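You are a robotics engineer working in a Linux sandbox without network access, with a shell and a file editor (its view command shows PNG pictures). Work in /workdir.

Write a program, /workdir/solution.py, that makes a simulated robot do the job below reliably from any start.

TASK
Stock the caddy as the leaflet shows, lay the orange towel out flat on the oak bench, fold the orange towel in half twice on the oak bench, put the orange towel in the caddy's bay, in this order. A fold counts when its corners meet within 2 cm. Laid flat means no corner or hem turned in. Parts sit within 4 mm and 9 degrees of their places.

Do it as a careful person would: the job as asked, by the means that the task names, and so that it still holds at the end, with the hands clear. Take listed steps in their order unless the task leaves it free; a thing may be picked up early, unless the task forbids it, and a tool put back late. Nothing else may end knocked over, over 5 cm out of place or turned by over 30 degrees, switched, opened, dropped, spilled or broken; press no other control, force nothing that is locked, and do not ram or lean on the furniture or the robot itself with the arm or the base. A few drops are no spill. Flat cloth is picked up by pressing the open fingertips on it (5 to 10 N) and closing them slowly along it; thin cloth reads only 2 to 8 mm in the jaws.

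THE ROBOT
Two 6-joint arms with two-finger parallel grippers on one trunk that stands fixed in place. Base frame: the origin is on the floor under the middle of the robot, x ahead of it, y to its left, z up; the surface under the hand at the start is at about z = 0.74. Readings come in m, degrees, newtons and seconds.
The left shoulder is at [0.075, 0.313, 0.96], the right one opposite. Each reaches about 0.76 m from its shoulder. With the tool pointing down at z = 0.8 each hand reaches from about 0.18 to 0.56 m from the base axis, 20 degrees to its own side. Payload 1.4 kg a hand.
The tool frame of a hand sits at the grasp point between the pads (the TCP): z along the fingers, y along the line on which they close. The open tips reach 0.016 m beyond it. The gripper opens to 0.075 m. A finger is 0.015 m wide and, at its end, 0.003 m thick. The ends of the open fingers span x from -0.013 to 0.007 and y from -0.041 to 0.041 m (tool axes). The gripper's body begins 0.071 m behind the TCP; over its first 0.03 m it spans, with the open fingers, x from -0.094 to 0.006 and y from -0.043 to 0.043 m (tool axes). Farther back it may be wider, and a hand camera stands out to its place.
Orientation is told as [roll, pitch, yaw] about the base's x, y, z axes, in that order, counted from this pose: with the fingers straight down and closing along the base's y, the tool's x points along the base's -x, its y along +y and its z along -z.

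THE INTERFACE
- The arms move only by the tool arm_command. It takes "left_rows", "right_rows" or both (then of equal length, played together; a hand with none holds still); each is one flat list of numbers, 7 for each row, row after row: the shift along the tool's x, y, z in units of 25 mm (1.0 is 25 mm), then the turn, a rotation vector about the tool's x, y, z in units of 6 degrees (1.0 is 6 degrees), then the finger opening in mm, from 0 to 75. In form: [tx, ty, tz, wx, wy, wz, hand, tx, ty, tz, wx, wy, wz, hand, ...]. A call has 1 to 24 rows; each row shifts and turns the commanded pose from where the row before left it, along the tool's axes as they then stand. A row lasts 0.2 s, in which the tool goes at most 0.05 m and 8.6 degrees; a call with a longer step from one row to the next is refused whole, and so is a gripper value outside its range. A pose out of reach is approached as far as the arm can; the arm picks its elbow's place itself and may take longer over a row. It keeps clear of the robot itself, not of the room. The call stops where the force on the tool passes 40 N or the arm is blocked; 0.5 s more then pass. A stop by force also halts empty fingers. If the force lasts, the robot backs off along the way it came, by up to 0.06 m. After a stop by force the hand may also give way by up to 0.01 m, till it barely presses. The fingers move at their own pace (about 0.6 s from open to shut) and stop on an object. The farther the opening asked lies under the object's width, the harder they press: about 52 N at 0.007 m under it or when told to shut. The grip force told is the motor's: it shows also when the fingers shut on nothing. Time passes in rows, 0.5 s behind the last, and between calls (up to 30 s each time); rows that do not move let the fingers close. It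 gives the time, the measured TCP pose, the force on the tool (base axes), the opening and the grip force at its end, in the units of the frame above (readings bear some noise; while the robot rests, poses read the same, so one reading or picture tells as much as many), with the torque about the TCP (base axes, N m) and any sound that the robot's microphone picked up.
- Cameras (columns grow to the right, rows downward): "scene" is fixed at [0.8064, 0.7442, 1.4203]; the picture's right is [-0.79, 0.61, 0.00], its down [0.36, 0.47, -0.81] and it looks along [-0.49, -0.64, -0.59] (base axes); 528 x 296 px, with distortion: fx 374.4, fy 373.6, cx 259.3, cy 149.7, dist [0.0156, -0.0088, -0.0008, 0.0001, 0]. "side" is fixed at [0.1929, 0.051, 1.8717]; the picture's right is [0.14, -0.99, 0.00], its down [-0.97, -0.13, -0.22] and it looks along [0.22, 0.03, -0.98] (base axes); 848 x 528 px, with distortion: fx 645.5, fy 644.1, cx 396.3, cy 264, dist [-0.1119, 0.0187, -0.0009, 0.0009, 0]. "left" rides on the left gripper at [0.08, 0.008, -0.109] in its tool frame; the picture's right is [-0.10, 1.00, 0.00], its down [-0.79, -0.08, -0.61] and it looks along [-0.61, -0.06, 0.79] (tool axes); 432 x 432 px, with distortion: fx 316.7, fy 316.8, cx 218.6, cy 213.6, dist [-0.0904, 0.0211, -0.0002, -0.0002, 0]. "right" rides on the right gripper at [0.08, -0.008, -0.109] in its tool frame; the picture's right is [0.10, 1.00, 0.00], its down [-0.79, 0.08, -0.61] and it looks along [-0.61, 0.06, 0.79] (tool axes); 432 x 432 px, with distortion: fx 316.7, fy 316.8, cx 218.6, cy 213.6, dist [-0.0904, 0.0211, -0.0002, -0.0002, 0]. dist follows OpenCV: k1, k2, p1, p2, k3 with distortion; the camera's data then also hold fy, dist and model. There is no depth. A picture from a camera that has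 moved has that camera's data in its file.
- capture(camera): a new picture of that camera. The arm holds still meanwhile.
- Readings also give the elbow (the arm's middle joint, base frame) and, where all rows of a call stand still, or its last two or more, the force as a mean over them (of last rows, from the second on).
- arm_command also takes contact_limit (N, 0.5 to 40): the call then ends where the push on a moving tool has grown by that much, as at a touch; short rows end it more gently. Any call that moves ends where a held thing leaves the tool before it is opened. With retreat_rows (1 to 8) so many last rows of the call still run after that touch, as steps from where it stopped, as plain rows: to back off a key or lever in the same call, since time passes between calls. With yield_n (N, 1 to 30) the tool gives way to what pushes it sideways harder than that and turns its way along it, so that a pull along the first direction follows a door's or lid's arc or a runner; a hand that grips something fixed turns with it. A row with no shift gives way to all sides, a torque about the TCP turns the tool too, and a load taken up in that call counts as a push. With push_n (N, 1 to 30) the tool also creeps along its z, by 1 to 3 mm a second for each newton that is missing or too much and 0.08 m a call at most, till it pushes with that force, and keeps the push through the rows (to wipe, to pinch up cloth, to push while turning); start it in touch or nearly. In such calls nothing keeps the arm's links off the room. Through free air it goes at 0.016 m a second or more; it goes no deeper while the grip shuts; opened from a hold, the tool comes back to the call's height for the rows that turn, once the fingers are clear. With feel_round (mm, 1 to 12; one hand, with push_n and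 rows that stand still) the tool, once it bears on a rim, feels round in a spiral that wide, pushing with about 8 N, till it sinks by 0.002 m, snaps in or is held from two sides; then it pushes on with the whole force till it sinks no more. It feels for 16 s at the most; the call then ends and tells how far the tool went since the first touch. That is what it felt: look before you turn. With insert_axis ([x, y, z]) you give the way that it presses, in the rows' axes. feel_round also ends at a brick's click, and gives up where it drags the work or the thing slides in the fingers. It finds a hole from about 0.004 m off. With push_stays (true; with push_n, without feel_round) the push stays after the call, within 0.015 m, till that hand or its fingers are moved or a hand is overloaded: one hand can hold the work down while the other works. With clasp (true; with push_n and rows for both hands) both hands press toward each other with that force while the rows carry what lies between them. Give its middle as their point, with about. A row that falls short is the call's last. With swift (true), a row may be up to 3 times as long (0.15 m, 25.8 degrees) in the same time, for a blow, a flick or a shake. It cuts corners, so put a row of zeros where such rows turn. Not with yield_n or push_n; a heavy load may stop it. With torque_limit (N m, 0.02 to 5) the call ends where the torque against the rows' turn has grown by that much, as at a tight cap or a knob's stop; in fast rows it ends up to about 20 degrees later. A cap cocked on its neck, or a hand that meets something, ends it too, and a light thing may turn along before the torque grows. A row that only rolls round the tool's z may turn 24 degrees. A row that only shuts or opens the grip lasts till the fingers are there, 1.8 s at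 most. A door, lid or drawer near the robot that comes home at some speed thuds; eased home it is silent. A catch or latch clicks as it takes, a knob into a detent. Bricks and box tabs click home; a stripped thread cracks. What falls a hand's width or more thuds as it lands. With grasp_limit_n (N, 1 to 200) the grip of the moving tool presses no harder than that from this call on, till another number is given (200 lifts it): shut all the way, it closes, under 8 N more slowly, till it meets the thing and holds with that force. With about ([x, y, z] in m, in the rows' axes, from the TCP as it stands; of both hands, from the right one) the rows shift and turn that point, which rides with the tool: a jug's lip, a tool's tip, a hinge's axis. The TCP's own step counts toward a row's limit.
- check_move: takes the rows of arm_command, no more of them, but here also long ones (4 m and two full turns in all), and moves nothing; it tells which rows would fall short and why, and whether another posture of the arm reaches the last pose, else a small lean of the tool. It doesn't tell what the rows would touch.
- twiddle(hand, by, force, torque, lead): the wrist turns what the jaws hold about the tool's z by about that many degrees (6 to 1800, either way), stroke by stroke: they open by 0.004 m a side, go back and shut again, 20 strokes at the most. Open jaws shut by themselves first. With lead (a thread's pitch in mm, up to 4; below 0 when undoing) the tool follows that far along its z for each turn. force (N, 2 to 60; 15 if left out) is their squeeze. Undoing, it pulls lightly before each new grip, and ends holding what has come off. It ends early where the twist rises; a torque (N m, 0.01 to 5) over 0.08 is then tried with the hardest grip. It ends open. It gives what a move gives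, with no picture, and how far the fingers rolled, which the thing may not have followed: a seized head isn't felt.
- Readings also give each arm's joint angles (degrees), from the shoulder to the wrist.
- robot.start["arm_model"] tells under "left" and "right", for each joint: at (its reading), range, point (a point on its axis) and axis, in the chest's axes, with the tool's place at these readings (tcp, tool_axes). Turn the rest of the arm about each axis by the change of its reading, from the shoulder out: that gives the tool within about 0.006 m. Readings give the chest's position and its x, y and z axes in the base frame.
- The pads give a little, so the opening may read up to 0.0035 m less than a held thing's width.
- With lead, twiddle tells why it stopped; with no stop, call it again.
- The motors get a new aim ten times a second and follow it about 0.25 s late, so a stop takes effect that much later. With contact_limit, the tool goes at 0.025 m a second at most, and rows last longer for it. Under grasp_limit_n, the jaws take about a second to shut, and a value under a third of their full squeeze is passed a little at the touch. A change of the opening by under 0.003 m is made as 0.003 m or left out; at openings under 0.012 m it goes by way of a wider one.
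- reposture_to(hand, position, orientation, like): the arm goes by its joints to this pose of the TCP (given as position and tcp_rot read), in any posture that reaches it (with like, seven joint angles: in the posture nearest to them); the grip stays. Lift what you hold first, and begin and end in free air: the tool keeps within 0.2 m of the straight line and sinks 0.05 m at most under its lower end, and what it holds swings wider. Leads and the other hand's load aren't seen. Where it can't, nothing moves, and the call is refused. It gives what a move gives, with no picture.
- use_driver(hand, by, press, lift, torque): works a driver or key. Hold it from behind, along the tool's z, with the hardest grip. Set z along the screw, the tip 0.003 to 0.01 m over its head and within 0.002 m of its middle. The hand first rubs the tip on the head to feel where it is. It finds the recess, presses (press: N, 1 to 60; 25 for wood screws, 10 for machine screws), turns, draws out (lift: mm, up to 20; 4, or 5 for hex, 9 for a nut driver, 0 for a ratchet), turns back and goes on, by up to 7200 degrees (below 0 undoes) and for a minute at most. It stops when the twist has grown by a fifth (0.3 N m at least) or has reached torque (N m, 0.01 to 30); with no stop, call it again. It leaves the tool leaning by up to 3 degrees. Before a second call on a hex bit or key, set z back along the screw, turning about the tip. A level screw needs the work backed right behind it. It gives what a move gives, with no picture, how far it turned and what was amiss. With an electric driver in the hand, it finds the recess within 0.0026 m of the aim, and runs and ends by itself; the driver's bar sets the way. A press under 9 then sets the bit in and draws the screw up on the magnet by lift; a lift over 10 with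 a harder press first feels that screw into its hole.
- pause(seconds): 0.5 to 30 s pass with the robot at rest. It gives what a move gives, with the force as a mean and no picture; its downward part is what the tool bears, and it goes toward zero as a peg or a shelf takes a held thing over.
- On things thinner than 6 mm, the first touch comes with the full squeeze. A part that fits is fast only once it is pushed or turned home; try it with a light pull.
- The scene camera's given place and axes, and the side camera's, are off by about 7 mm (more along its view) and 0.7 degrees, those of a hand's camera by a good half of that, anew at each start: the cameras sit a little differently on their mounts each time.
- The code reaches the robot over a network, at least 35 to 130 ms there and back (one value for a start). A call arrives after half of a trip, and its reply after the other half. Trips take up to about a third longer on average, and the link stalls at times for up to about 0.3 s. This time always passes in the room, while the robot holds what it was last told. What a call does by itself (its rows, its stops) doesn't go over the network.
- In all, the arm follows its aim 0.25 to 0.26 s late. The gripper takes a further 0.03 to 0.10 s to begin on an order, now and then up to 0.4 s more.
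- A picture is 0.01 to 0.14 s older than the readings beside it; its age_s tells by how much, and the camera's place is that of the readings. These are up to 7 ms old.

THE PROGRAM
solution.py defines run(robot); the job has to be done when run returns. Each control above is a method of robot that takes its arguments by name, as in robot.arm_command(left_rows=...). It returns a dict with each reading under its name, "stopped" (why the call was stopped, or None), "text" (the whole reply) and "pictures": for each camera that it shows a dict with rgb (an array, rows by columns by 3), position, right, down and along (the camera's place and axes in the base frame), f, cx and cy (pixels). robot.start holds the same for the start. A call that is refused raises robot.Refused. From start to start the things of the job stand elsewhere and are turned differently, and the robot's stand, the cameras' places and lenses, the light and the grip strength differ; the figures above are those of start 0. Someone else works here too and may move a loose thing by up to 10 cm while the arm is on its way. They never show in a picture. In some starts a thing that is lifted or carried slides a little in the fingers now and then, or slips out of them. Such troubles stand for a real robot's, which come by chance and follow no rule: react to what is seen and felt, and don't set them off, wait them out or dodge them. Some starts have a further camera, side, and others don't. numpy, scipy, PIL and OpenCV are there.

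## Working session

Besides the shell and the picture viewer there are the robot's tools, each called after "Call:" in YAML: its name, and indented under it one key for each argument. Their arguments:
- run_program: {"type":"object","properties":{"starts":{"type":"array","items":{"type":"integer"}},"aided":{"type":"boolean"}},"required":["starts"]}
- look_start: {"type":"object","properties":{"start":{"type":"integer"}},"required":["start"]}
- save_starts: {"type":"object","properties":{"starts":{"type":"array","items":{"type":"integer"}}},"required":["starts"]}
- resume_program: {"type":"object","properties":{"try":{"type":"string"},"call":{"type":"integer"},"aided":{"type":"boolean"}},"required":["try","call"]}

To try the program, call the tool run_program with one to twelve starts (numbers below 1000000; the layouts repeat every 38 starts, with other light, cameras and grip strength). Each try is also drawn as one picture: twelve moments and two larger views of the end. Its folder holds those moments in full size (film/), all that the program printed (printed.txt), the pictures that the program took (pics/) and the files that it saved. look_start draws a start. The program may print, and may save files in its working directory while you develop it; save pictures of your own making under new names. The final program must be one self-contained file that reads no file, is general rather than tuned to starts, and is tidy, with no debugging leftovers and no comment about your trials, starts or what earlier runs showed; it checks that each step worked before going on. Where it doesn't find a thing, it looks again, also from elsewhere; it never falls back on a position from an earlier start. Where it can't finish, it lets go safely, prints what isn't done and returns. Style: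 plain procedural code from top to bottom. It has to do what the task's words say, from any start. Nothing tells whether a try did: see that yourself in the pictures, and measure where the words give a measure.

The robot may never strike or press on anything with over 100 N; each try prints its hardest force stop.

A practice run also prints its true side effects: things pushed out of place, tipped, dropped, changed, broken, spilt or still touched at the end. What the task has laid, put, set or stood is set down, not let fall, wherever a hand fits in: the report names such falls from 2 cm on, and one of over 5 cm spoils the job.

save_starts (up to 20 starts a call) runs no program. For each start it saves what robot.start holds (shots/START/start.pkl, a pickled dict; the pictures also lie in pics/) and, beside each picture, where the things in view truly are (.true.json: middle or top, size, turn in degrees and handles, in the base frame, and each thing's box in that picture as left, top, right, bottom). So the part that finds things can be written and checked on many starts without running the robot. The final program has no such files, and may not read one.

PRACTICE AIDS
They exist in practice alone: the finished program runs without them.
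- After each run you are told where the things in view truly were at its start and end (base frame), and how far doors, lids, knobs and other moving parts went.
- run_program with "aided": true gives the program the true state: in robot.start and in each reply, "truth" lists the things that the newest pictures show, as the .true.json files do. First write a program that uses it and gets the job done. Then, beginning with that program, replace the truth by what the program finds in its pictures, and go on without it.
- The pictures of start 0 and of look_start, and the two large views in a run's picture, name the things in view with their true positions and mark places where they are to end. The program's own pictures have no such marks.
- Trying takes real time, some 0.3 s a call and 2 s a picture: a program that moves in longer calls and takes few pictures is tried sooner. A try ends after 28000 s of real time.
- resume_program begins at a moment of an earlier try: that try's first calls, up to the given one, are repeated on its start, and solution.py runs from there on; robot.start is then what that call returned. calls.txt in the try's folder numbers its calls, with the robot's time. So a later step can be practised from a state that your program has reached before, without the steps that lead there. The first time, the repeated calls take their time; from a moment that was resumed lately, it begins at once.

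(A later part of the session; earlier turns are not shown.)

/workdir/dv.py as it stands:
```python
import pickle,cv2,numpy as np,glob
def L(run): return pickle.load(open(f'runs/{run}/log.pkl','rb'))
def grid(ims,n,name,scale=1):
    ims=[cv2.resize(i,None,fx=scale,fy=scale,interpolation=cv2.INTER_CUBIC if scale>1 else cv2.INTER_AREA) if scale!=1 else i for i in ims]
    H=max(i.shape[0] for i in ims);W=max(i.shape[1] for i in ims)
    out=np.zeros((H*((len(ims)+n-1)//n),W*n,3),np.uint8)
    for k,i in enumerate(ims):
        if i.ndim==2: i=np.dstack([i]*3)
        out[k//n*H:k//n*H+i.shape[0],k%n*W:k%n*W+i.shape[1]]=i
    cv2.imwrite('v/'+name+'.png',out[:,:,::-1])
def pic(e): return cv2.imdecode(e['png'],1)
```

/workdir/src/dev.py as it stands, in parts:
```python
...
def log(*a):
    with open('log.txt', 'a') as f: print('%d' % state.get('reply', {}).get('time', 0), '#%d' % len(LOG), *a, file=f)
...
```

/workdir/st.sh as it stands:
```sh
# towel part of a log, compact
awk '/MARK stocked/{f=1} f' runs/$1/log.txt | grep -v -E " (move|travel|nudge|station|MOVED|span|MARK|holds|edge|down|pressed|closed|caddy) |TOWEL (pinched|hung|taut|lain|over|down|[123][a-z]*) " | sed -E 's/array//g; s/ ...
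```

```bash
cd /workdir && sh st.sh 033_start50 150 | grep -v plans | awk '!($3=="shape" && p=="shape"){print} {p=$3}' | sed -E 's/shape \[\[.*\]\] (\[\[)/shape \1/'; sh st.sh 033_start40 150 | grep -v plans | awk '!($3=="shape" && p=="shape"){print} {p=$3}'| sed -E 's/shape \[\[.*\]\] (\[\[)/shape \1/'
```

```text
685 #94 tray (([0.431,0.38 ,0.74 ]),-12,0.94) [0.429,0.382,0.746] -103.0
685 #94 patch 6.0 [([0.429,-0.004,0.743]),([1.,0.,0.])]
705 #98 TOWEL seen [[409,166,743],[388,25,747],[578,88,743],[524,277,760]] 0.44 0.796 
705 #98 shape [[200.0,198.0],[251.0,181.0]] [-0.02 -0.007 -0.008 -0.016] 1.035
705 #98 pair 9 [0.598 0.055] [0.543 0.281] 0.8 {'l': [0.519,0.255,-103.179,6.0],'r': [0.576,0.077,25.821,42.0]}
768 #100 PINCH FAILED [0.0,0.0032]
796 #104 TOWEL seen [[410,166,743],[388,25,746],[586,70,743],[524,276,758]] 0.45 0.794 
796 #104 shape [[217.0,206.0],[155.0,268.0]] [0.011 -0.01 -0.021 -0.012] 1.003
796 #104 pair 9 [0.587 0.032] [0.535 0.282] 2.4 {'l': [0.505,0.248,-90.076,12.0],'r': [0.565,0.07,23.924,36.0]}
894 #110 TOWEL seen [[326,125,743],[356,-148,743],[586,-79,755],[621,111,749]] 0.79 0.777 
894 #110 shape [[315.0,217.0],[301.0,320.0]] [-0.041 0. -0.015 -0.006] 0.974
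894 #110 pair 2.7 [0.624 0.108] [0.328 0.123] 2.6 {'l': [0.594,0.092,-74.905,36.0],'r': [0.35,0.095,-50.905,12.0]}
996 #116 TOWEL seen [[261,-152,744],[542,-150,743],[585,142,743],[274,150,745]] 0.97 0.758 
996 #116 shape [[304.0,310.0],[317.0,310.0]] [0.002 -0.022 -0.003 0.001] 1.009
996 #116 pair 1.2 [0.586 0.14 ] [0.276 0.149] 2.9 {'l': [0.558,0.128,-88.784,18.0],'r': [0.304,0.125,-49.784,0.0]}
1030 #116 PINCH FAILED [0.0399,0.0399]
1057 #120 TOWEL seen [[261,-152,744],[542,-150,743],[587,142,743],[274,150,745]] 0.98 0.757 
1057 #120 shape [[303.0,312.0],[315.0,311.0]] [0.002 -0.021 -0.002 -0. ] 1.009
1057 #120 pair 1.4 [0.589 0.139] [0.277 0.149] 3.5 {'l': [0.549,0.119,-103.899,24.0],'r': [0.311,0.115,-49.899,6.0]}
1094 #120 PINCH FAILED [0.0546,0.0549]
1121 #124 TOWEL seen [[261,-152,744],[542,-150,743],[584,143,743],[274,150,745]] 0.97 0.758 
1121 #124 shape [[304.0,312.0],[316.0,309.0]] [0.001 -0.023 -0.003 0.001] 1.009
1121 #124 pair 1.2 [0.587 0.142] [0.277 0.149] 3.6 {'l': [0.539,0.118,-103.249,30.0],'r': [0.319,0.109,-49.249,12.0]}
1211 #130 TOWEL seen [[540,-179,743],[566,138,743],[270,142,743],[243,-142,735]] 0.9 0.761 
1211 #130 shape [[297.0,293.0],[287.0,318.0]] [0.006 -0.012 -0.007 -0.005] 1.012
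1211 #130 pair 1.3 [0.24 -0.139] [0.54 -0.179] 3.1 {'l': [0.276,-0.121,40.435,6.0],'r': [0.516,-0.161,94.435,12.0]}
1294 #136 TOWEL seen [[289,-147,744],[597,-97,743],[512,208,743],[328,123,743]] 0.86 0.776 
1294 #136 shape [[323.0,253.0],[263.0,331.0]] [-0.01 -0.009 -0.008 -0.007] 0.99
1294 #136 pair 2.1 [0.291 -0.147] [0.599 -0.1 ] 3.0 {'l': [0.565,-0.09,-63.195,42.0],'r': [0.319,-0.127,-69.195,18.0]}
1294 #136 pair 2.8 [0.599 -0.1 ] [0.513 0.207] 5.5 {'l': [0.505,0.175,3.673,12.0],'r': [0.577,-0.076,27.673,24.0]}
1375 #142 TOWEL seen [[273,-167,743],[585,-159,743],[581,150,743],[268,147,743]] 0.99 0.75 
1375 #142 shape [[318.0,308.0],[321.0,311.0]] [-0.006 -0.004 0. -0.003] 1.011
1462 #152 TOWEL seen [[276,-162,743],[273,-155,759],[282,150,761],[281,151,743]] 0.51 0.761 
1462 #152 shape [[154.0,152.0],[313.0,320.0]] [-0.003 0.002 0.003 -0.005] 1.022
1519 #159 TOWEL seen [[281,144,760],[283,164,755],[280,155,749],[283,156,743]] 0.27 0.777 
1519 #159 shape [[150.0,157.0],[165.0,155.0]] [-0.004 -0.003 -0.002 -0.006] 1.021
1523 #160 stow 5.104367254248975 [0.34798498 0.02412903 0.7566 -1.35546277 12. 12. ] [-0.00473216 -0.9999888 0. ]
1571 #166 TOWEL end [[277,-294,845],[292,-329,806],[302,-341,796],[298,-369,777]] 0.13 0.951 
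1572 #166 END real 3210 cpu 113
603 #92 tray (([0.386,0.329,0.74 ]),4,0.9) [0.396,0.332,0.746] -86.0
603 #92 patch 6.0 [([0.425,-0.004,0.743]),([1.,0.,0.])]
619 #96 TOWEL seen [[355,76,743],[303,-49,748],[511,-17,743],[448,170,744]] 0.39 0.8 
619 #96 shape [[172.0,202.0],[257.0,154.0]] [-0.008 -0.018 -0.014 -0.011] 1.011
619 #96 pair 9 [0.521 -0.058] [0.449 0.168] 4.6 {'l': [0.449,0.132,5.728,36.0],'r': [0.505,-0.03,14.728,18.0]}
706 #102 TOWEL seen [[289,157,743],[302,-147,743],[531,-95,743],[599,114,745]] 0.93 0.768 
706 #102 shape [[323.0,282.0],[275.0,341.0]] [-0.016 -0.015 -0.021 -0.009] 0.994
706 #102 pair 3.5 [0.289 0.154] [0.286 -0.16 ] 5.6 {'l': [0.299,0.122,-12.538,6.0],'r': [0.302,-0.138,11.462,12.0]}
779 #108 TOWEL seen [[258,147,743],[244,-153,743],[548,-183,743],[562,129,746]] 0.95 0.76 
779 #108 shape [[296.0,298.0],[304.0,318.0]] [0.005 -0.008 -0.004 -0.005] 1.011
779 #108 pair 1.5 [0.246 -0.155] [0.548 -0.183] 3.1 {'l': [0.276,-0.127,42.748,12.0],'r': [0.522,-0.167,96.748,12.0]}
779 #108 pair 2.0 [0.548 -0.183] [0.563 0.126] 5.7 {'l': [0.547,0.1,-14.914,18.0],'r': [0.534,-0.153,9.086,12.0]}
876 #114 TOWEL seen [[257,154,743],[263,-161,743],[576,-146,743],[571,148,744]] 0.99 0.752 
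876 #114 shape [[316.0,301.0],[315.0,318.0]] [-0.003 0.002 -0.007 -0.007] 1.009
912 #116 PINCH FAILED [0.0,0.0032]
942 #120 TOWEL seen [[273,155,743],[280,-161,743],[589,-150,743],[582,153,746]] 0.98 0.748 
942 #120 shape [[309.0,305.0],[310.0,306.0]] [-0.003 -0.004 -0.005 -0.008] 1.01
1034 #130 TOWEL seen [[272,147,743],[293,-164,743],[292,-166,750],[260,138,760]] 0.51 0.769 
1034 #130 shape [[160.0,148.0],[315.0,317.0]] [-0.001 -0.004 -0.002 -0.005] 1.017
1087 #137 TOWEL seen [[275,139,743],[251,-44,743],[276,154,768],[262,128,748]] 0.33 0.789 
1087 #137 shape [[145.0,162.0],[252.0,180.0]] [-0.018 -0.02 -0.012 -0.015] 0.994
1104 #141 TOWEL seen [[275,139,743],[251,-44,743],[276,154,768],[262,128,748]] 0.33 0.789 
1104 #141 shape [[148.0,167.0],[258.0,184.0]] [-0.017 -0.02 -0.014 -0.018] 0.99
1104 #141 pair 9 [0.436 -0.009] [0.416 0.15 ] 4.4 {'l': [0.404,0.12,-4.926,36.0],'r': [0.416,0.009,-10.926,6.0]}
1145 #143 PINCH FAILED [0.0,0.0043]
1169 #147 TOWEL seen [[302,147,743],[263,-62,744],[323,146,754],[282,136,751]] 0.33 0.79 
1169 #147 shape [[134.0,180.0],[251.0,208.0]] [-0.014 -0.012 -0.023 -0.008] 0.955
1169 #147 pair 9 [0.318 -0.105] [0.445 0.132] 5.1 {'l': [0.411,0.102,-40.131,30.0],'r': [0.322,-0.059,-16.131,0.0]}
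1220 #149 PINCH FAILED [0.0,0.0047]
1243 #153 TOWEL seen [[327,144,743],[270,-56,748],[350,137,754],[306,135,750]] 0.34 0.785 
1243 #153 shape [[140.0,171.0],[234.0,182.0]] [-0. -0.008 -0.012 -0.012] 1.02
1243 #153 pair 9 [0.451 -0.053] [0.464 0.114] 1.3 {'l': [0.424,0.072,28.451,12.0],'r': [0.421,-0.011,22.451,42.0]}
1331 #159 TOWEL seen [[567,45,753],[389,-145,743],[498,-9,743],[511,48,743]] 0.26 0.811 
1331 #159 shape [[158.0,214.0],[237.0,198.0]] [-0.029 -0.008 -0.036 -0.011] 0.801
1331 #159 pair 11 [0.527 0.094] [0.39 -0.145] 5.4 {'l': [0.519,0.068,-41.915,24.0],'r': [0.408,-0.119,-17.915,12.0]}
1425 #165 TOWEL seen [[363,89,748],[279,-176,743],[483,-34,743],[305,146,747]] 0.44 0.793 
1425 #165 shape [[287.0,17.0],[282.0,267.0]] [0. -0.031 0.008 0.01 ] 1.025
1425 #165 pair 9 [0.219 0.099] [0.279 -0.177] 4.7 {'l': [0.249,0.105,0.23,-12.0],'r': [0.277,-0.141,24.23,0.0]}
1509 #171 TOWEL seen [[425,100,750],[281,-173,743],[511,-102,743],[428,202,748]] 0.64 0.765 
1509 #171 shape [[267.0,91.0],[330.0,345.0]] [0.004 -0.014 -0.027 0.004] 1.012
1509 #171 pair 2.6 [0.51 -0.1 ] [0.43 0.201] 5.6 {'l': [0.422,0.169,2.873,12.0],'r': [0.488,-0.076,26.873,12.0]}
1593 #177 TOWEL seen [[273,159,743],[266,-155,743],[577,-146,743],[585,157,747]] 1.0 0.75 
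1593 #177 shape [[314.0,306.0],[314.0,316.0]] [-0.003 -0.003 0.001 -0.008] 1.012
1639 #179 PINCH FAILED [0.0046,0.0]
1666 #183 TOWEL seen [[284,158,743],[282,-157,743],[587,-149,743],[589,161,743]] 0.99 0.751 
1666 #183 shape [[302.0,309.0],[311.0,306.0]] [-0.005 -0.005 0.002 -0.007] 1.011
1709 #185 PINCH FAILED [0.0033,0.0]
1740 #189 TOWEL seen [[285,155,743],[290,-159,743],[603,-140,743],[591,166,749]] 0.99 0.752 
1740 #189 shape [[305.0,307.0],[312.0,306.0]] [-0.004 -0.005 0.002 -0.007] 1.011
1826 #199 TOWEL seen [[284,153,743],[309,-157,743],[369,-139,755],[348,167,765]] 0.51 0.765 
1826 #199 shape [[153.0,151.0],[313.0,319.0]] [-0.004 0.004 0. -0.012] 1.018
1880 #206 TOWEL seen [[284,146,743],[255,-19,743],[333,160,771],[351,155,762]] 0.33 0.786 
1880 #206 shape [[142.0,168.0],[206.0,212.0]] [-0.023 -0.018 -0.021 0.005] 0.959
1881 #206 END real 4147 cpu 124
```

```bash
cd /workdir && cat > t49.py <<'P'
import re,sys,glob,numpy as np
# pinch table
for f in sorted(glob.glob(f'runs/{sys.argv[1]}*/log.txt')):
    L=open(f).read().split('\n'); P={}
    num=lambda s:[float(x) for x in re.findall(r'-?\d+\.?\d*(?:e-?\d+)?',s)]
    for i,l in enumerate(L):
        w=l.split()
        if len(w)>3 and w[2]=='pressed': P[w[3]]=num(l.split(w[3])[1])[:9]; 
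        if len(w)>3 and w[2]=='closed':
            c=num(l.split(w[3],1)[1])[:10]; p=P[w[3]]
            nxt=next((m for m in L[i:i+6] if f' move {w[3][0]} ' in m),''); wd=re.search(r'\] (\d+\.\d)',nxt)
            print(f[5:8],f.split('start')[1][:2],w[0],w[1],w[3][0],'z%5.1f F%4.1f'%(p[2],p[8]),'-> z%5.1f F%4.1f'%(c[2],c[8]),'w%4.1f'%(c[9]*1000),wd and wd.group(1),end=' |' if w[3]=='left' and 'closed right' in L[i+1] else '\n')
P
python t49.py 033
```

```text
033 40 659 #98 l z -1.3 F10.7 -> z -1.4 F10.6 w 3.9 3.9 |033 40 659 #98 r z  2.1 F 8.9 -> z  4.2 F10.2 w 6.0 3.3
033 40 737 #104 l z -1.5 F11.3 -> z -1.5 F10.5 w 4.7 4.5 |033 40 737 #104 r z  1.9 F10.5 -> z  2.0 F 9.4 w 6.8 4.7
033 40 832 #110 l z -1.5 F10.7 -> z -1.7 F 9.1 w 3.6 3.5 |033 40 832 #110 r z -0.1 F 9.7 -> z  0.2 F10.7 w 3.9 3.9
033 40 911 #116 l z -1.0 F 6.9 -> z -1.0 F 7.9 w 0.0 0.0 |033 40 911 #116 r z  1.6 F 7.1 -> z  0.8 F 7.2 w 3.3 3.2
033 40 985 #122 l z -5.4 F 7.8 -> z -5.7 F 7.0 w 2.7 2.6 |033 40 985 #122 r z -3.8 F 9.0 -> z -2.6 F 8.8 w 3.7 3.3
033 40 1053 #131 l z -4.8 F12.8 -> z -6.4 F13.1 w 3.9 3.7
033 40 1143 #143 l z  1.7 F 9.2 -> z  1.3 F 8.7 w 0.0 0.0 |033 40 1143 #143 r z  2.9 F 9.4 -> z  3.3 F10.6 w 4.5 4.3
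033 40 1218 #149 l z  4.8 F 9.7 -> z  3.6 F 8.5 w 0.0 0.0 |033 40 1218 #149 r z  1.8 F10.5 -> z  2.1 F11.6 w 7.3 4.7
033 40 1292 #155 l z  1.4 F 9.3 -> z  1.6 F11.7 w 8.0 7.0 |033 40 1292 #155 r z  6.4 F11.1 -> z  7.4 F 9.3 w13.1 12.5
033 40 1376 #161 l z  7.3 F12.3 -> z  6.8 F 9.9 w 4.4 4.3 |033 40 1376 #161 r z -0.1 F 9.6 -> z -0.1 F10.0 w 4.5 4.5
033 40 1463 #167 l z  4.3 F 9.6 -> z  7.1 F 9.6 w 2.7 2.6 |033 40 1463 #167 r z  1.6 F 8.9 -> z  1.2 F10.1 w 4.3 4.2
033 40 1549 #173 l z -1.5 F 9.2 -> z -1.7 F 9.9 w 3.9 3.9 |033 40 1549 #173 r z -0.2 F 9.7 -> z -0.0 F10.7 w 3.1 3.1
033 40 1637 #179 l z -1.6 F 8.3 -> z -1.3 F 9.7 w 4.7 4.6 |033 40 1637 #179 r z  1.7 F 8.3 -> z  1.1 F 8.7 w 0.7 0.0
033 40 1707 #185 l z -5.6 F 8.4 -> z -5.9 F 7.7 w 3.5 3.3 |033 40 1707 #185 r z -3.4 F 8.9 -> z -4.0 F 7.7 w 0.0 0.0
033 40 1778 #191 l z -5.7 F 9.6 -> z -6.3 F 7.3 w 4.0 3.9 |033 40 1778 #191 r z -3.9 F 8.2 -> z -3.7 F 7.3 w 3.9 2.9
033 40 1846 #200 l z -4.4 F13.3 -> z -6.2 F13.8 w 4.0 3.9
033 43 740 #101 l z  1.9 F10.1 -> z  1.9 F10.1 w 3.8 3.8 |033 43 740 #101 r z  8.4 F10.6 -> z  1.0 F 9.2 w 0.0 0.0
033 43 823 #107 l z  1.9 F 9.9 -> z  1.7 F10.4 w 4.6 4.2 |033 43 823 #107 r z  1.2 F10.3 -> z  0.9 F10.0 w 4.9 4.6
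033 43 914 #113 l z  1.3 F10.1 -> z  0.7 F10.1 w 0.0 0.0 |033 43 914 #113 r z  0.9 F10.1 -> z  1.1 F11.5 w 0.0 0.0
033 43 980 #119 l z  0.6 F 8.8 -> z  0.9 F 8.8 w 4.6 4.6 |033 43 980 #119 r z -0.8 F 8.5 -> z -0.7 F 9.5 w 4.9 4.9
033 43 1067 #125 l z  1.5 F10.4 -> z  1.2 F10.0 w 4.6 4.2 |033 43 1067 #125 r z -1.0 F 7.6 -> z -0.9 F10.4 w 3.5 3.5
033 43 1156 #131 l z  2.6 F 5.9 -> z  2.4 F 8.5 w 0.0 0.0 |033 43 1156 #131 r z -0.1 F 8.9 -> z -0.4 F 8.6 w 0.0 0.0
033 43 1243 #141 l z  2.8 F 6.5 -> z  2.7 F 8.3 w 3.2 3.2 |033 43 1243 #141 r z -2.5 F10.2 -> z -1.6 F 9.9 w 2.4 2.4
033 43 1312 #150 l z -4.4 F15.1 -> z -4.3 F15.2 w 8.8 8.4
033 43 1373 #158 r z-12.1 F14.7 -> z-10.7 F13.8 w17.1 16.4
033 48 708 #99 l z -0.6 F 8.4 -> z -1.3 F 9.8 w 3.9 3.9 |033 48 708 #99 r z 13.0 F10.5 -> z 12.0 F 8.5 w 0.0 0.0
033 48 786 #105 l z -1.5 F 9.7 -> z -1.4 F10.2 w 5.1 4.7 |033 48 786 #105 r z -0.2 F 9.4 -> z -0.6 F 9.1 w 4.3 4.3
033 48 888 #111 l z -0.9 F 8.7 -> z -1.1 F 9.7 w 4.3 4.3 |033 48 888 #111 r z  2.0 F 9.9 -> z  2.1 F10.0 w 5.9 5.5
033 48 1046 #121 l z -1.9 F 8.7 -> z -1.2 F 8.6 w 2.7 2.7 |033 48 1046 #121 r z -1.7 F 6.4 -> z -1.5 F 8.1 w 3.1 3.1
033 48 1148 #135 l z  1.8 F 9.1 -> z  1.5 F11.5 w 3.9 3.9 |033 48 1148 #135 r z  2.2 F 7.6 -> z  1.4 F10.8 w 3.5 3.5
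033 48 1233 #141 l z -0.4 F 8.0 -> z -0.2 F 8.5 w 3.5 3.5 |033 48 1233 #141 r z -2.1 F 7.8 -> z -1.8 F 8.7 w 2.7 2.7
033 48 1305 #150 l z -2.1 F14.1 -> z -3.9 F12.3 w 0.0 0.0
033 48 1355 #155 l z -9.7 F13.5 -> z-10.0 F14.3 w 9.0 8.2
033 48 1420 #163 r z-11.8 F13.7 -> z -9.1 F15.8 w 9.4 9.4
033 50 766 #100 l z  0.3 F 9.8 -> z -0.1 F10.0 w 1.8 0.0 |033 50 766 #100 r z -3.7 F11.3 -> z -4.4 F 9.9 w 3.2 3.2
033 50 846 #106 l z  0.8 F10.2 -> z  0.7 F 9.8 w 4.6 3.8 |033 50 846 #106 r z -1.9 F 9.3 -> z -1.7 F10.2 w 7.3 6.6
033 50 952 #112 l z  0.3 F11.0 -> z -0.0 F 9.8 w 2.8 2.8 |033 50 952 #112 r z -3.1 F11.9 -> z -2.8 F10.0 w 4.9 4.6
033 50 1166 #126 l z  0.6 F10.1 -> z  0.5 F10.2 w 4.6 4.6 |033 50 1166 #126 r z -3.0 F10.3 -> z -2.8 F 9.3 w 3.8 3.8
033 50 1248 #132 l z -0.6 F 8.2 -> z -0.5 F10.4 w 3.8 3.5 |033 50 1248 #132 r z -2.2 F10.0 -> z -2.3 F10.9 w 3.2 3.2
033 50 1329 #138 l z  0.5 F 8.3 -> z  0.5 F 9.2 w 3.5 3.5 |033 50 1329 #138 r z -2.8 F 9.3 -> z -1.7 F10.2 w 3.8 3.8
033 50 1416 #144 l z  2.7 F 8.6 -> z  1.8 F 9.0 w 4.6 4.6 |033 50 1416 #144 r z -3.1 F10.2 -> z -2.6 F10.3 w 3.2 3.2
033 50 1485 #153 l z -7.7 F12.8 -> z -6.6 F14.0 w 7.7 7.3
033 50 1545 #161 r z-13.6 F13.1 -> z-11.1 F14.3 w16.4 15.4
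```

```bash
cd /workdir && grep -E "^(95[0-9]|96[0-9]|97[0-2]) " runs/033_start48/log.txt | grep -v station | cut -c1-260 | tail -5; cat > t50.py <<'P'
from dv import *
import sys
# crops of hand views: run:k[:label]
ims=[]; C={}
for a in sys.argv[3:]:
    p=a.split(':'); run=p[0] if '_' in p[0] else sys.argv[2]+'_start'+p[0]
    D=C.setdefault(run,None) or C.__setitem__(run,L(run)) or C[run]
    im=cv2.resize(pic(D['log'][int(p[1])])[110:330,106:326],(330,330),interpolation=cv2.INTER_CUBIC).copy()
    cv2.putText(im,a,(4,16),0,0.55,(0,0,255),2); ims.append(im)
grid(ims,int(sys.argv[1]),'a',0.8)
P
python t50.py 6 033 40:114:F 40:115:ok 40:120:ok 40:121:ok 40:177:ok 40:178:F 40:183:ok 40:184:F 40:189:tuck 40:190:tuck 43:129:F 43:130:F 43:139:ok 43:140:ok 48:119:ok 48:120:ok 50:142:ok 50:143:ok
```

```text
969 #115 nudge r [ 0.   0.1 -0.1] [-2.3 -3.3  0. ] 
970 #115 nudge r [0. 0. 0.] [-2.5 -4.6 -0.2] 
971 #115 nudge r [ 0.  0. -0.] [-2.2 -4.1 -0.3] 
972 #115 nudge r [0. 0. 0.] [-2.5 -2.8  0.6] 
972 #115 PINCH FAILED [0.0398, 0.0402]
```

View /workdir/v/a.png

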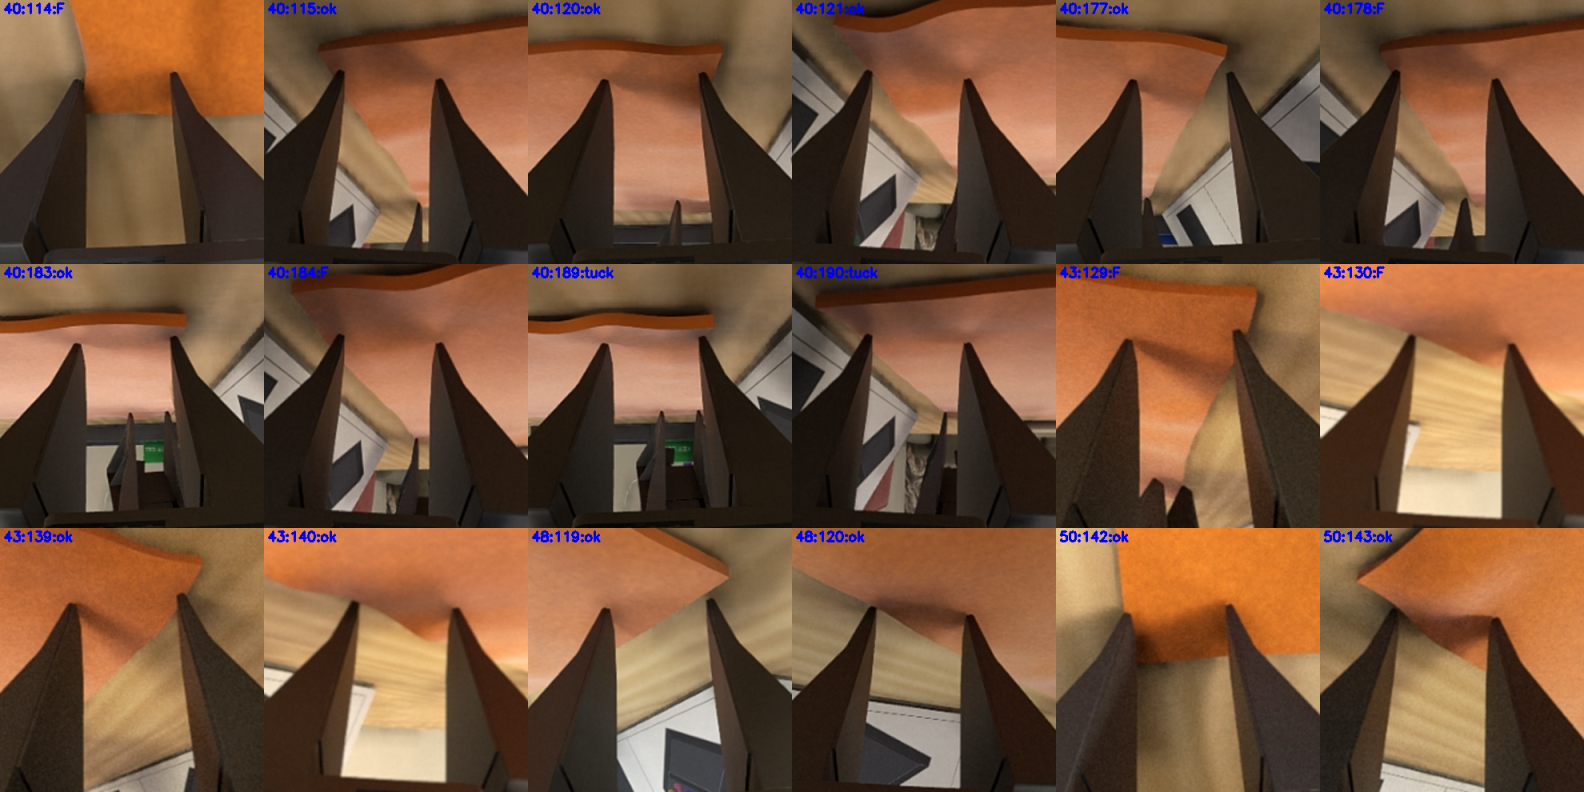

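```bash
cd /workdir && grep -E "^(95[0-9]|96[0-9]|97[0-2]) " runs/033_start48/log.txt | grep -E "move|travel" | cut -c1-260 | tail -6;  grep -E "^(101[5-9]|102[0-9]) " runs/033_start50/log.txt | grep -E "move|travel" | cut -c1-260 | tail -4; grep -h -E "move.*(meet|reach|block|force|left the)" runs/033_*/log.txt | sed -E 's/.*\] [0-9.]+ //; s/[0-9.]+//g' | cut -c1-150 | sort | uniq -c
```

```text
961 #115 travel r 0.24 -0.016 [0.073 0.033]
966 #115 move r 19  [0.3743 0.0925 0.8118] [ 32.5 -38.   22.2] 40.2  right hand out of reach, approached as far as the arm can: row 16 (row 16: the arm would meet the other arm; short by 0.012 m and 1.0 degrees)
966 #115 move r 10  [0.3744 0.0929 0.8121] [ 32.6 -37.7  40.4] 40.2  right hand out of reach, approached as far as the arm can: row 1 (row 1: the arm would meet the other arm; short by 0.012 m and 1.0 degrees)
1016 #116 travel r 0.24 -0.003 [0.072 0.033]
1024 #116 move r 38  [0.2746 0.0631 0.882 ] [-33.1 -58.5  93. ] 39.9  right hand out of reach, approached as far as the arm can: row 8 (row 8: the arm would meet the other arm; short by 0.015 m and 0.0 degrees)
1025 #116 move r 18  [0.2746 0.0631 0.8821] [-33.1 -58.5 111.1] 39.9  right hand out of reach, approached as far as the arm can: row 1 (row 1: the arm would meet the other arm; short by 0.008 m and 0.0 degrees)
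     12  left hand out of reach, approached as far as the arm can: row  (row : joint  at its end ( is at the shoulder); short by  m and  degrees) | stops so f
      2  left hand out of reach, approached as far as the arm can: row  (row : the arm would meet the other arm; short by  m and  degrees) | right hand out of
      2  left hand out of reach, approached as far as the arm can: row  (row : the arm would meet the robot's body; short by  m and  degrees)
      4  right hand out of reach, approached as far as the arm can: row  (row : joint  at its end ( is at the shoulder); short by  m and  degrees)
      9  right hand out of reach, approached as far as the arm can: row  (row : the arm would meet the other arm; short by  m and  degrees)
     12  right hand out of reach, approached as far as the arm can: row  (row : the arm would meet the robot's body; short by  m and  degrees)
      2 stopped in row  (left hand): the arm was blocked (hand on the other arm); the commanded pose is now the measured one left hand out of reach, approache
      1 stopped in row  (left hand): the held thing left the tool; the commanded pose is now the measured one 
      2 stopped in row  (right hand): the arm was blocked; the commanded pose is now the measured one stops so far: 
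      2 stopped in row  (right hand): the held thing left the tool; the commanded pose is now the measured one 
      2 stopped in row  (right hand): the held thing left the tool; the commanded pose is now the measured one stops so far: 
```

```bash
cd /workdir && for d in runs/013_* runs/033_*; do echo "$d $(grep END $d/log.txt | cut -d' ' -f1,5) $(stat -c %y $d/log.txt | cut -c12-19)"; done; ls -la --time-style=full-iso runs/033_start48 | cut -c30-120; nproc; grep -h -E "move.*(joint . at its end|was blocked)" runs/033_*/log.txt | cut -c1-250 | head -12
```

```text
runs/013_start0 613 1067 15:34:06
runs/013_start10 600 1020 15:34:25
runs/013_start12 647 1066 15:35:06
runs/013_start16 1021 1750 15:46:35
runs/013_start2 624 1026 15:34:31
runs/013_start21 591 995 15:33:58
runs/013_start3 597 1043 15:33:41
runs/013_start35 687 1192 15:36:11
runs/013_start36 1004 1574 15:43:39
runs/013_start4 578 1001 15:32:59
runs/013_start8 608 1051 15:33:50
runs/013_start9 697 1215 15:36:34
runs/033_start40 1881 4147 21:34:32
runs/033_start43 1426 2901 21:13:48
runs/033_start48 1448 2986 21:15:13
runs/033_start50 1572 3210 21:18:58

 4096 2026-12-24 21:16:03.114171612 +0000 .
 4096 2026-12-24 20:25:26.834307968 +0000 ..
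22086 1970-01-01 00:00:00.000000000 +0000 calls.txt
 4096 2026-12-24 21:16:02.978171618 +0000 film
11665 1970-01-01 00:00:00.000000000 +0000 film.png
37050 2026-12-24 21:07:12.774036157 +0000 fold1.pkl
37048 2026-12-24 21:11:44.656492468 +0000 fold2.pkl
37048 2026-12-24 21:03:38.014205074 +0000 laid.pkl
32552 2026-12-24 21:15:13.706173831 +0000 log.pkl
80016 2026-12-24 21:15:13.626173835 +0000 log.txt
20480 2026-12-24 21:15:13.607187840 +0000 pics
    5 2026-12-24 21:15:13.622173835 +0000 printed.txt
37049 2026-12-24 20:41:21.364527804 +0000 room.pkl
24285 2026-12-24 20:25:25.817082244 +0000 solution.py
32287 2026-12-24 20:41:02.922265929 +0000 stocked.pkl
2
690 #98 move r 16  [ 0.2748 -0.3838  0.9608] [-15.2   6.2  -9.2] 40.1 stopped in row 16 (right hand): the arm was blocked; the commanded pose is now the measured one stops so far: 1
1301 #155 move l 29 t [0.3813 0.028  1.0788] [143.5  -2.1 -16.3] 6.8 stopped in row 1 (left hand): the arm was blocked (hand on the other arm); the commanded pose is now the measured one left hand out of reach, approached as far as the arm can: row 1
1301 #155 move r 29 t [ 0.3606 -0.0384  1.0678] [117.2   0.8 -28.8] 12.3 stopped in row 1 (left hand): the arm was blocked (hand on the other arm); the commanded pose is now the measured one left hand out of reach, approached as far as the arm can: r
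1304 #155 move l 12 t [0.4526 0.0298 1.0665] [214.9  -5.3 -28.6] 7.0  left hand out of reach, approached as far as the arm can: row 3 (row 3: joint 4 at its end (1 is at the shoulder); short by 0.009 m and 1.0 degrees) | stops so far: 2
1304 #155 move r 12 t [ 0.4176 -0.0448  1.0706] [181.9   7.4 -19.6] 12.4  left hand out of reach, approached as far as the arm can: row 3 (row 3: joint 4 at its end (1 is at the shoulder); short by 0.009 m and 1.0 degrees) | stops so far: 2
1305 #155 move l 16 t [0.4639 0.0306 1.0626] [226.1 -10.5 -32.5] 7.2  left hand out of reach, approached as far as the arm can: row 1 (row 1: joint 4 at its end (1 is at the shoulder); short by 0.03 m and 3.0 degrees) | stops so far: 2
1305 #155 move r 16 t [ 0.4432 -0.0496  1.0603] [207.4   8.6 -29.9] 12.4  left hand out of reach, approached as far as the arm can: row 1 (row 1: joint 4 at its end (1 is at the shoulder); short by 0.03 m and 3.0 degrees) | stops so far: 2
1308 #155 move l 47 t [0.4831 0.0287 1.0604] [-70.   -4.9 299.1] 7.0  left hand out of reach, approached as far as the arm can: row 1 (row 1: joint 4 at its end (1 is at the shoulder); short by 0.009 m and 6.0 degrees) | stops so far: 2
1308 #155 move r 47 t [ 0.4842 -0.0518  1.057 ] [-72.1  -6.8 295.1] 12.4  left hand out of reach, approached as far as the arm can: row 1 (row 1: joint 4 at its end (1 is at the shoulder); short by 0.009 m and 6.0 degrees) | stops so far: 2
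1309 #155 move l 11 t [0.4697 0.046  1.0504] [-22.1   7.3   2. ] 70.2  left hand out of reach, approached as far as the arm can: row 1 (row 1: joint 4 at its end (1 is at the shoulder); short by 0.041 m and 3.0 degrees) | stops so far: 2
1309 #155 move r 11 t [ 0.4683 -0.0836  1.0891] [-40.3 -32.   29.1] 70.4  left hand out of reach, approached as far as the arm can: row 1 (row 1: joint 4 at its end (1 is at the shoulder); short by 0.041 m and 3.0 degrees) | stops so far: 2
1310 #155 move l 11 t [0.4601 0.0524 1.0463] [-34.5   5.9   4.1] 70.2  left hand out of reach, approached as far as the arm can: row 2 (row 2: joint 4 at its end (1 is at the shoulder); short by 0.008 m and 2.0 degrees) | stops so far: 2
```

```bash
cd /workdir && wc -l src/*.py && ls runs | tail -20
```

```text
    81 src/bench.py
   175 src/cal.py
    43 src/cam.py
    57 src/dev.py
    56 src/devmore.py
    63 src/devmotion.py
    74 src/job.py
    96 src/kin.py
   341 src/move.py
    54 src/see.py
   231 src/see2.py
   414 src/stock.py
   202 src/survey.py
   624 src/towel.py
  2511 total
017_start8
018_start0
019_start12
020_start12
021_start12
022_start12
023_start12
024_start12
025_start12
026_start12
027_start12
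028_start12
029_start12
030_start12
031_start12
032_start12
033_start40
033_start43
033_start48
033_start50
```

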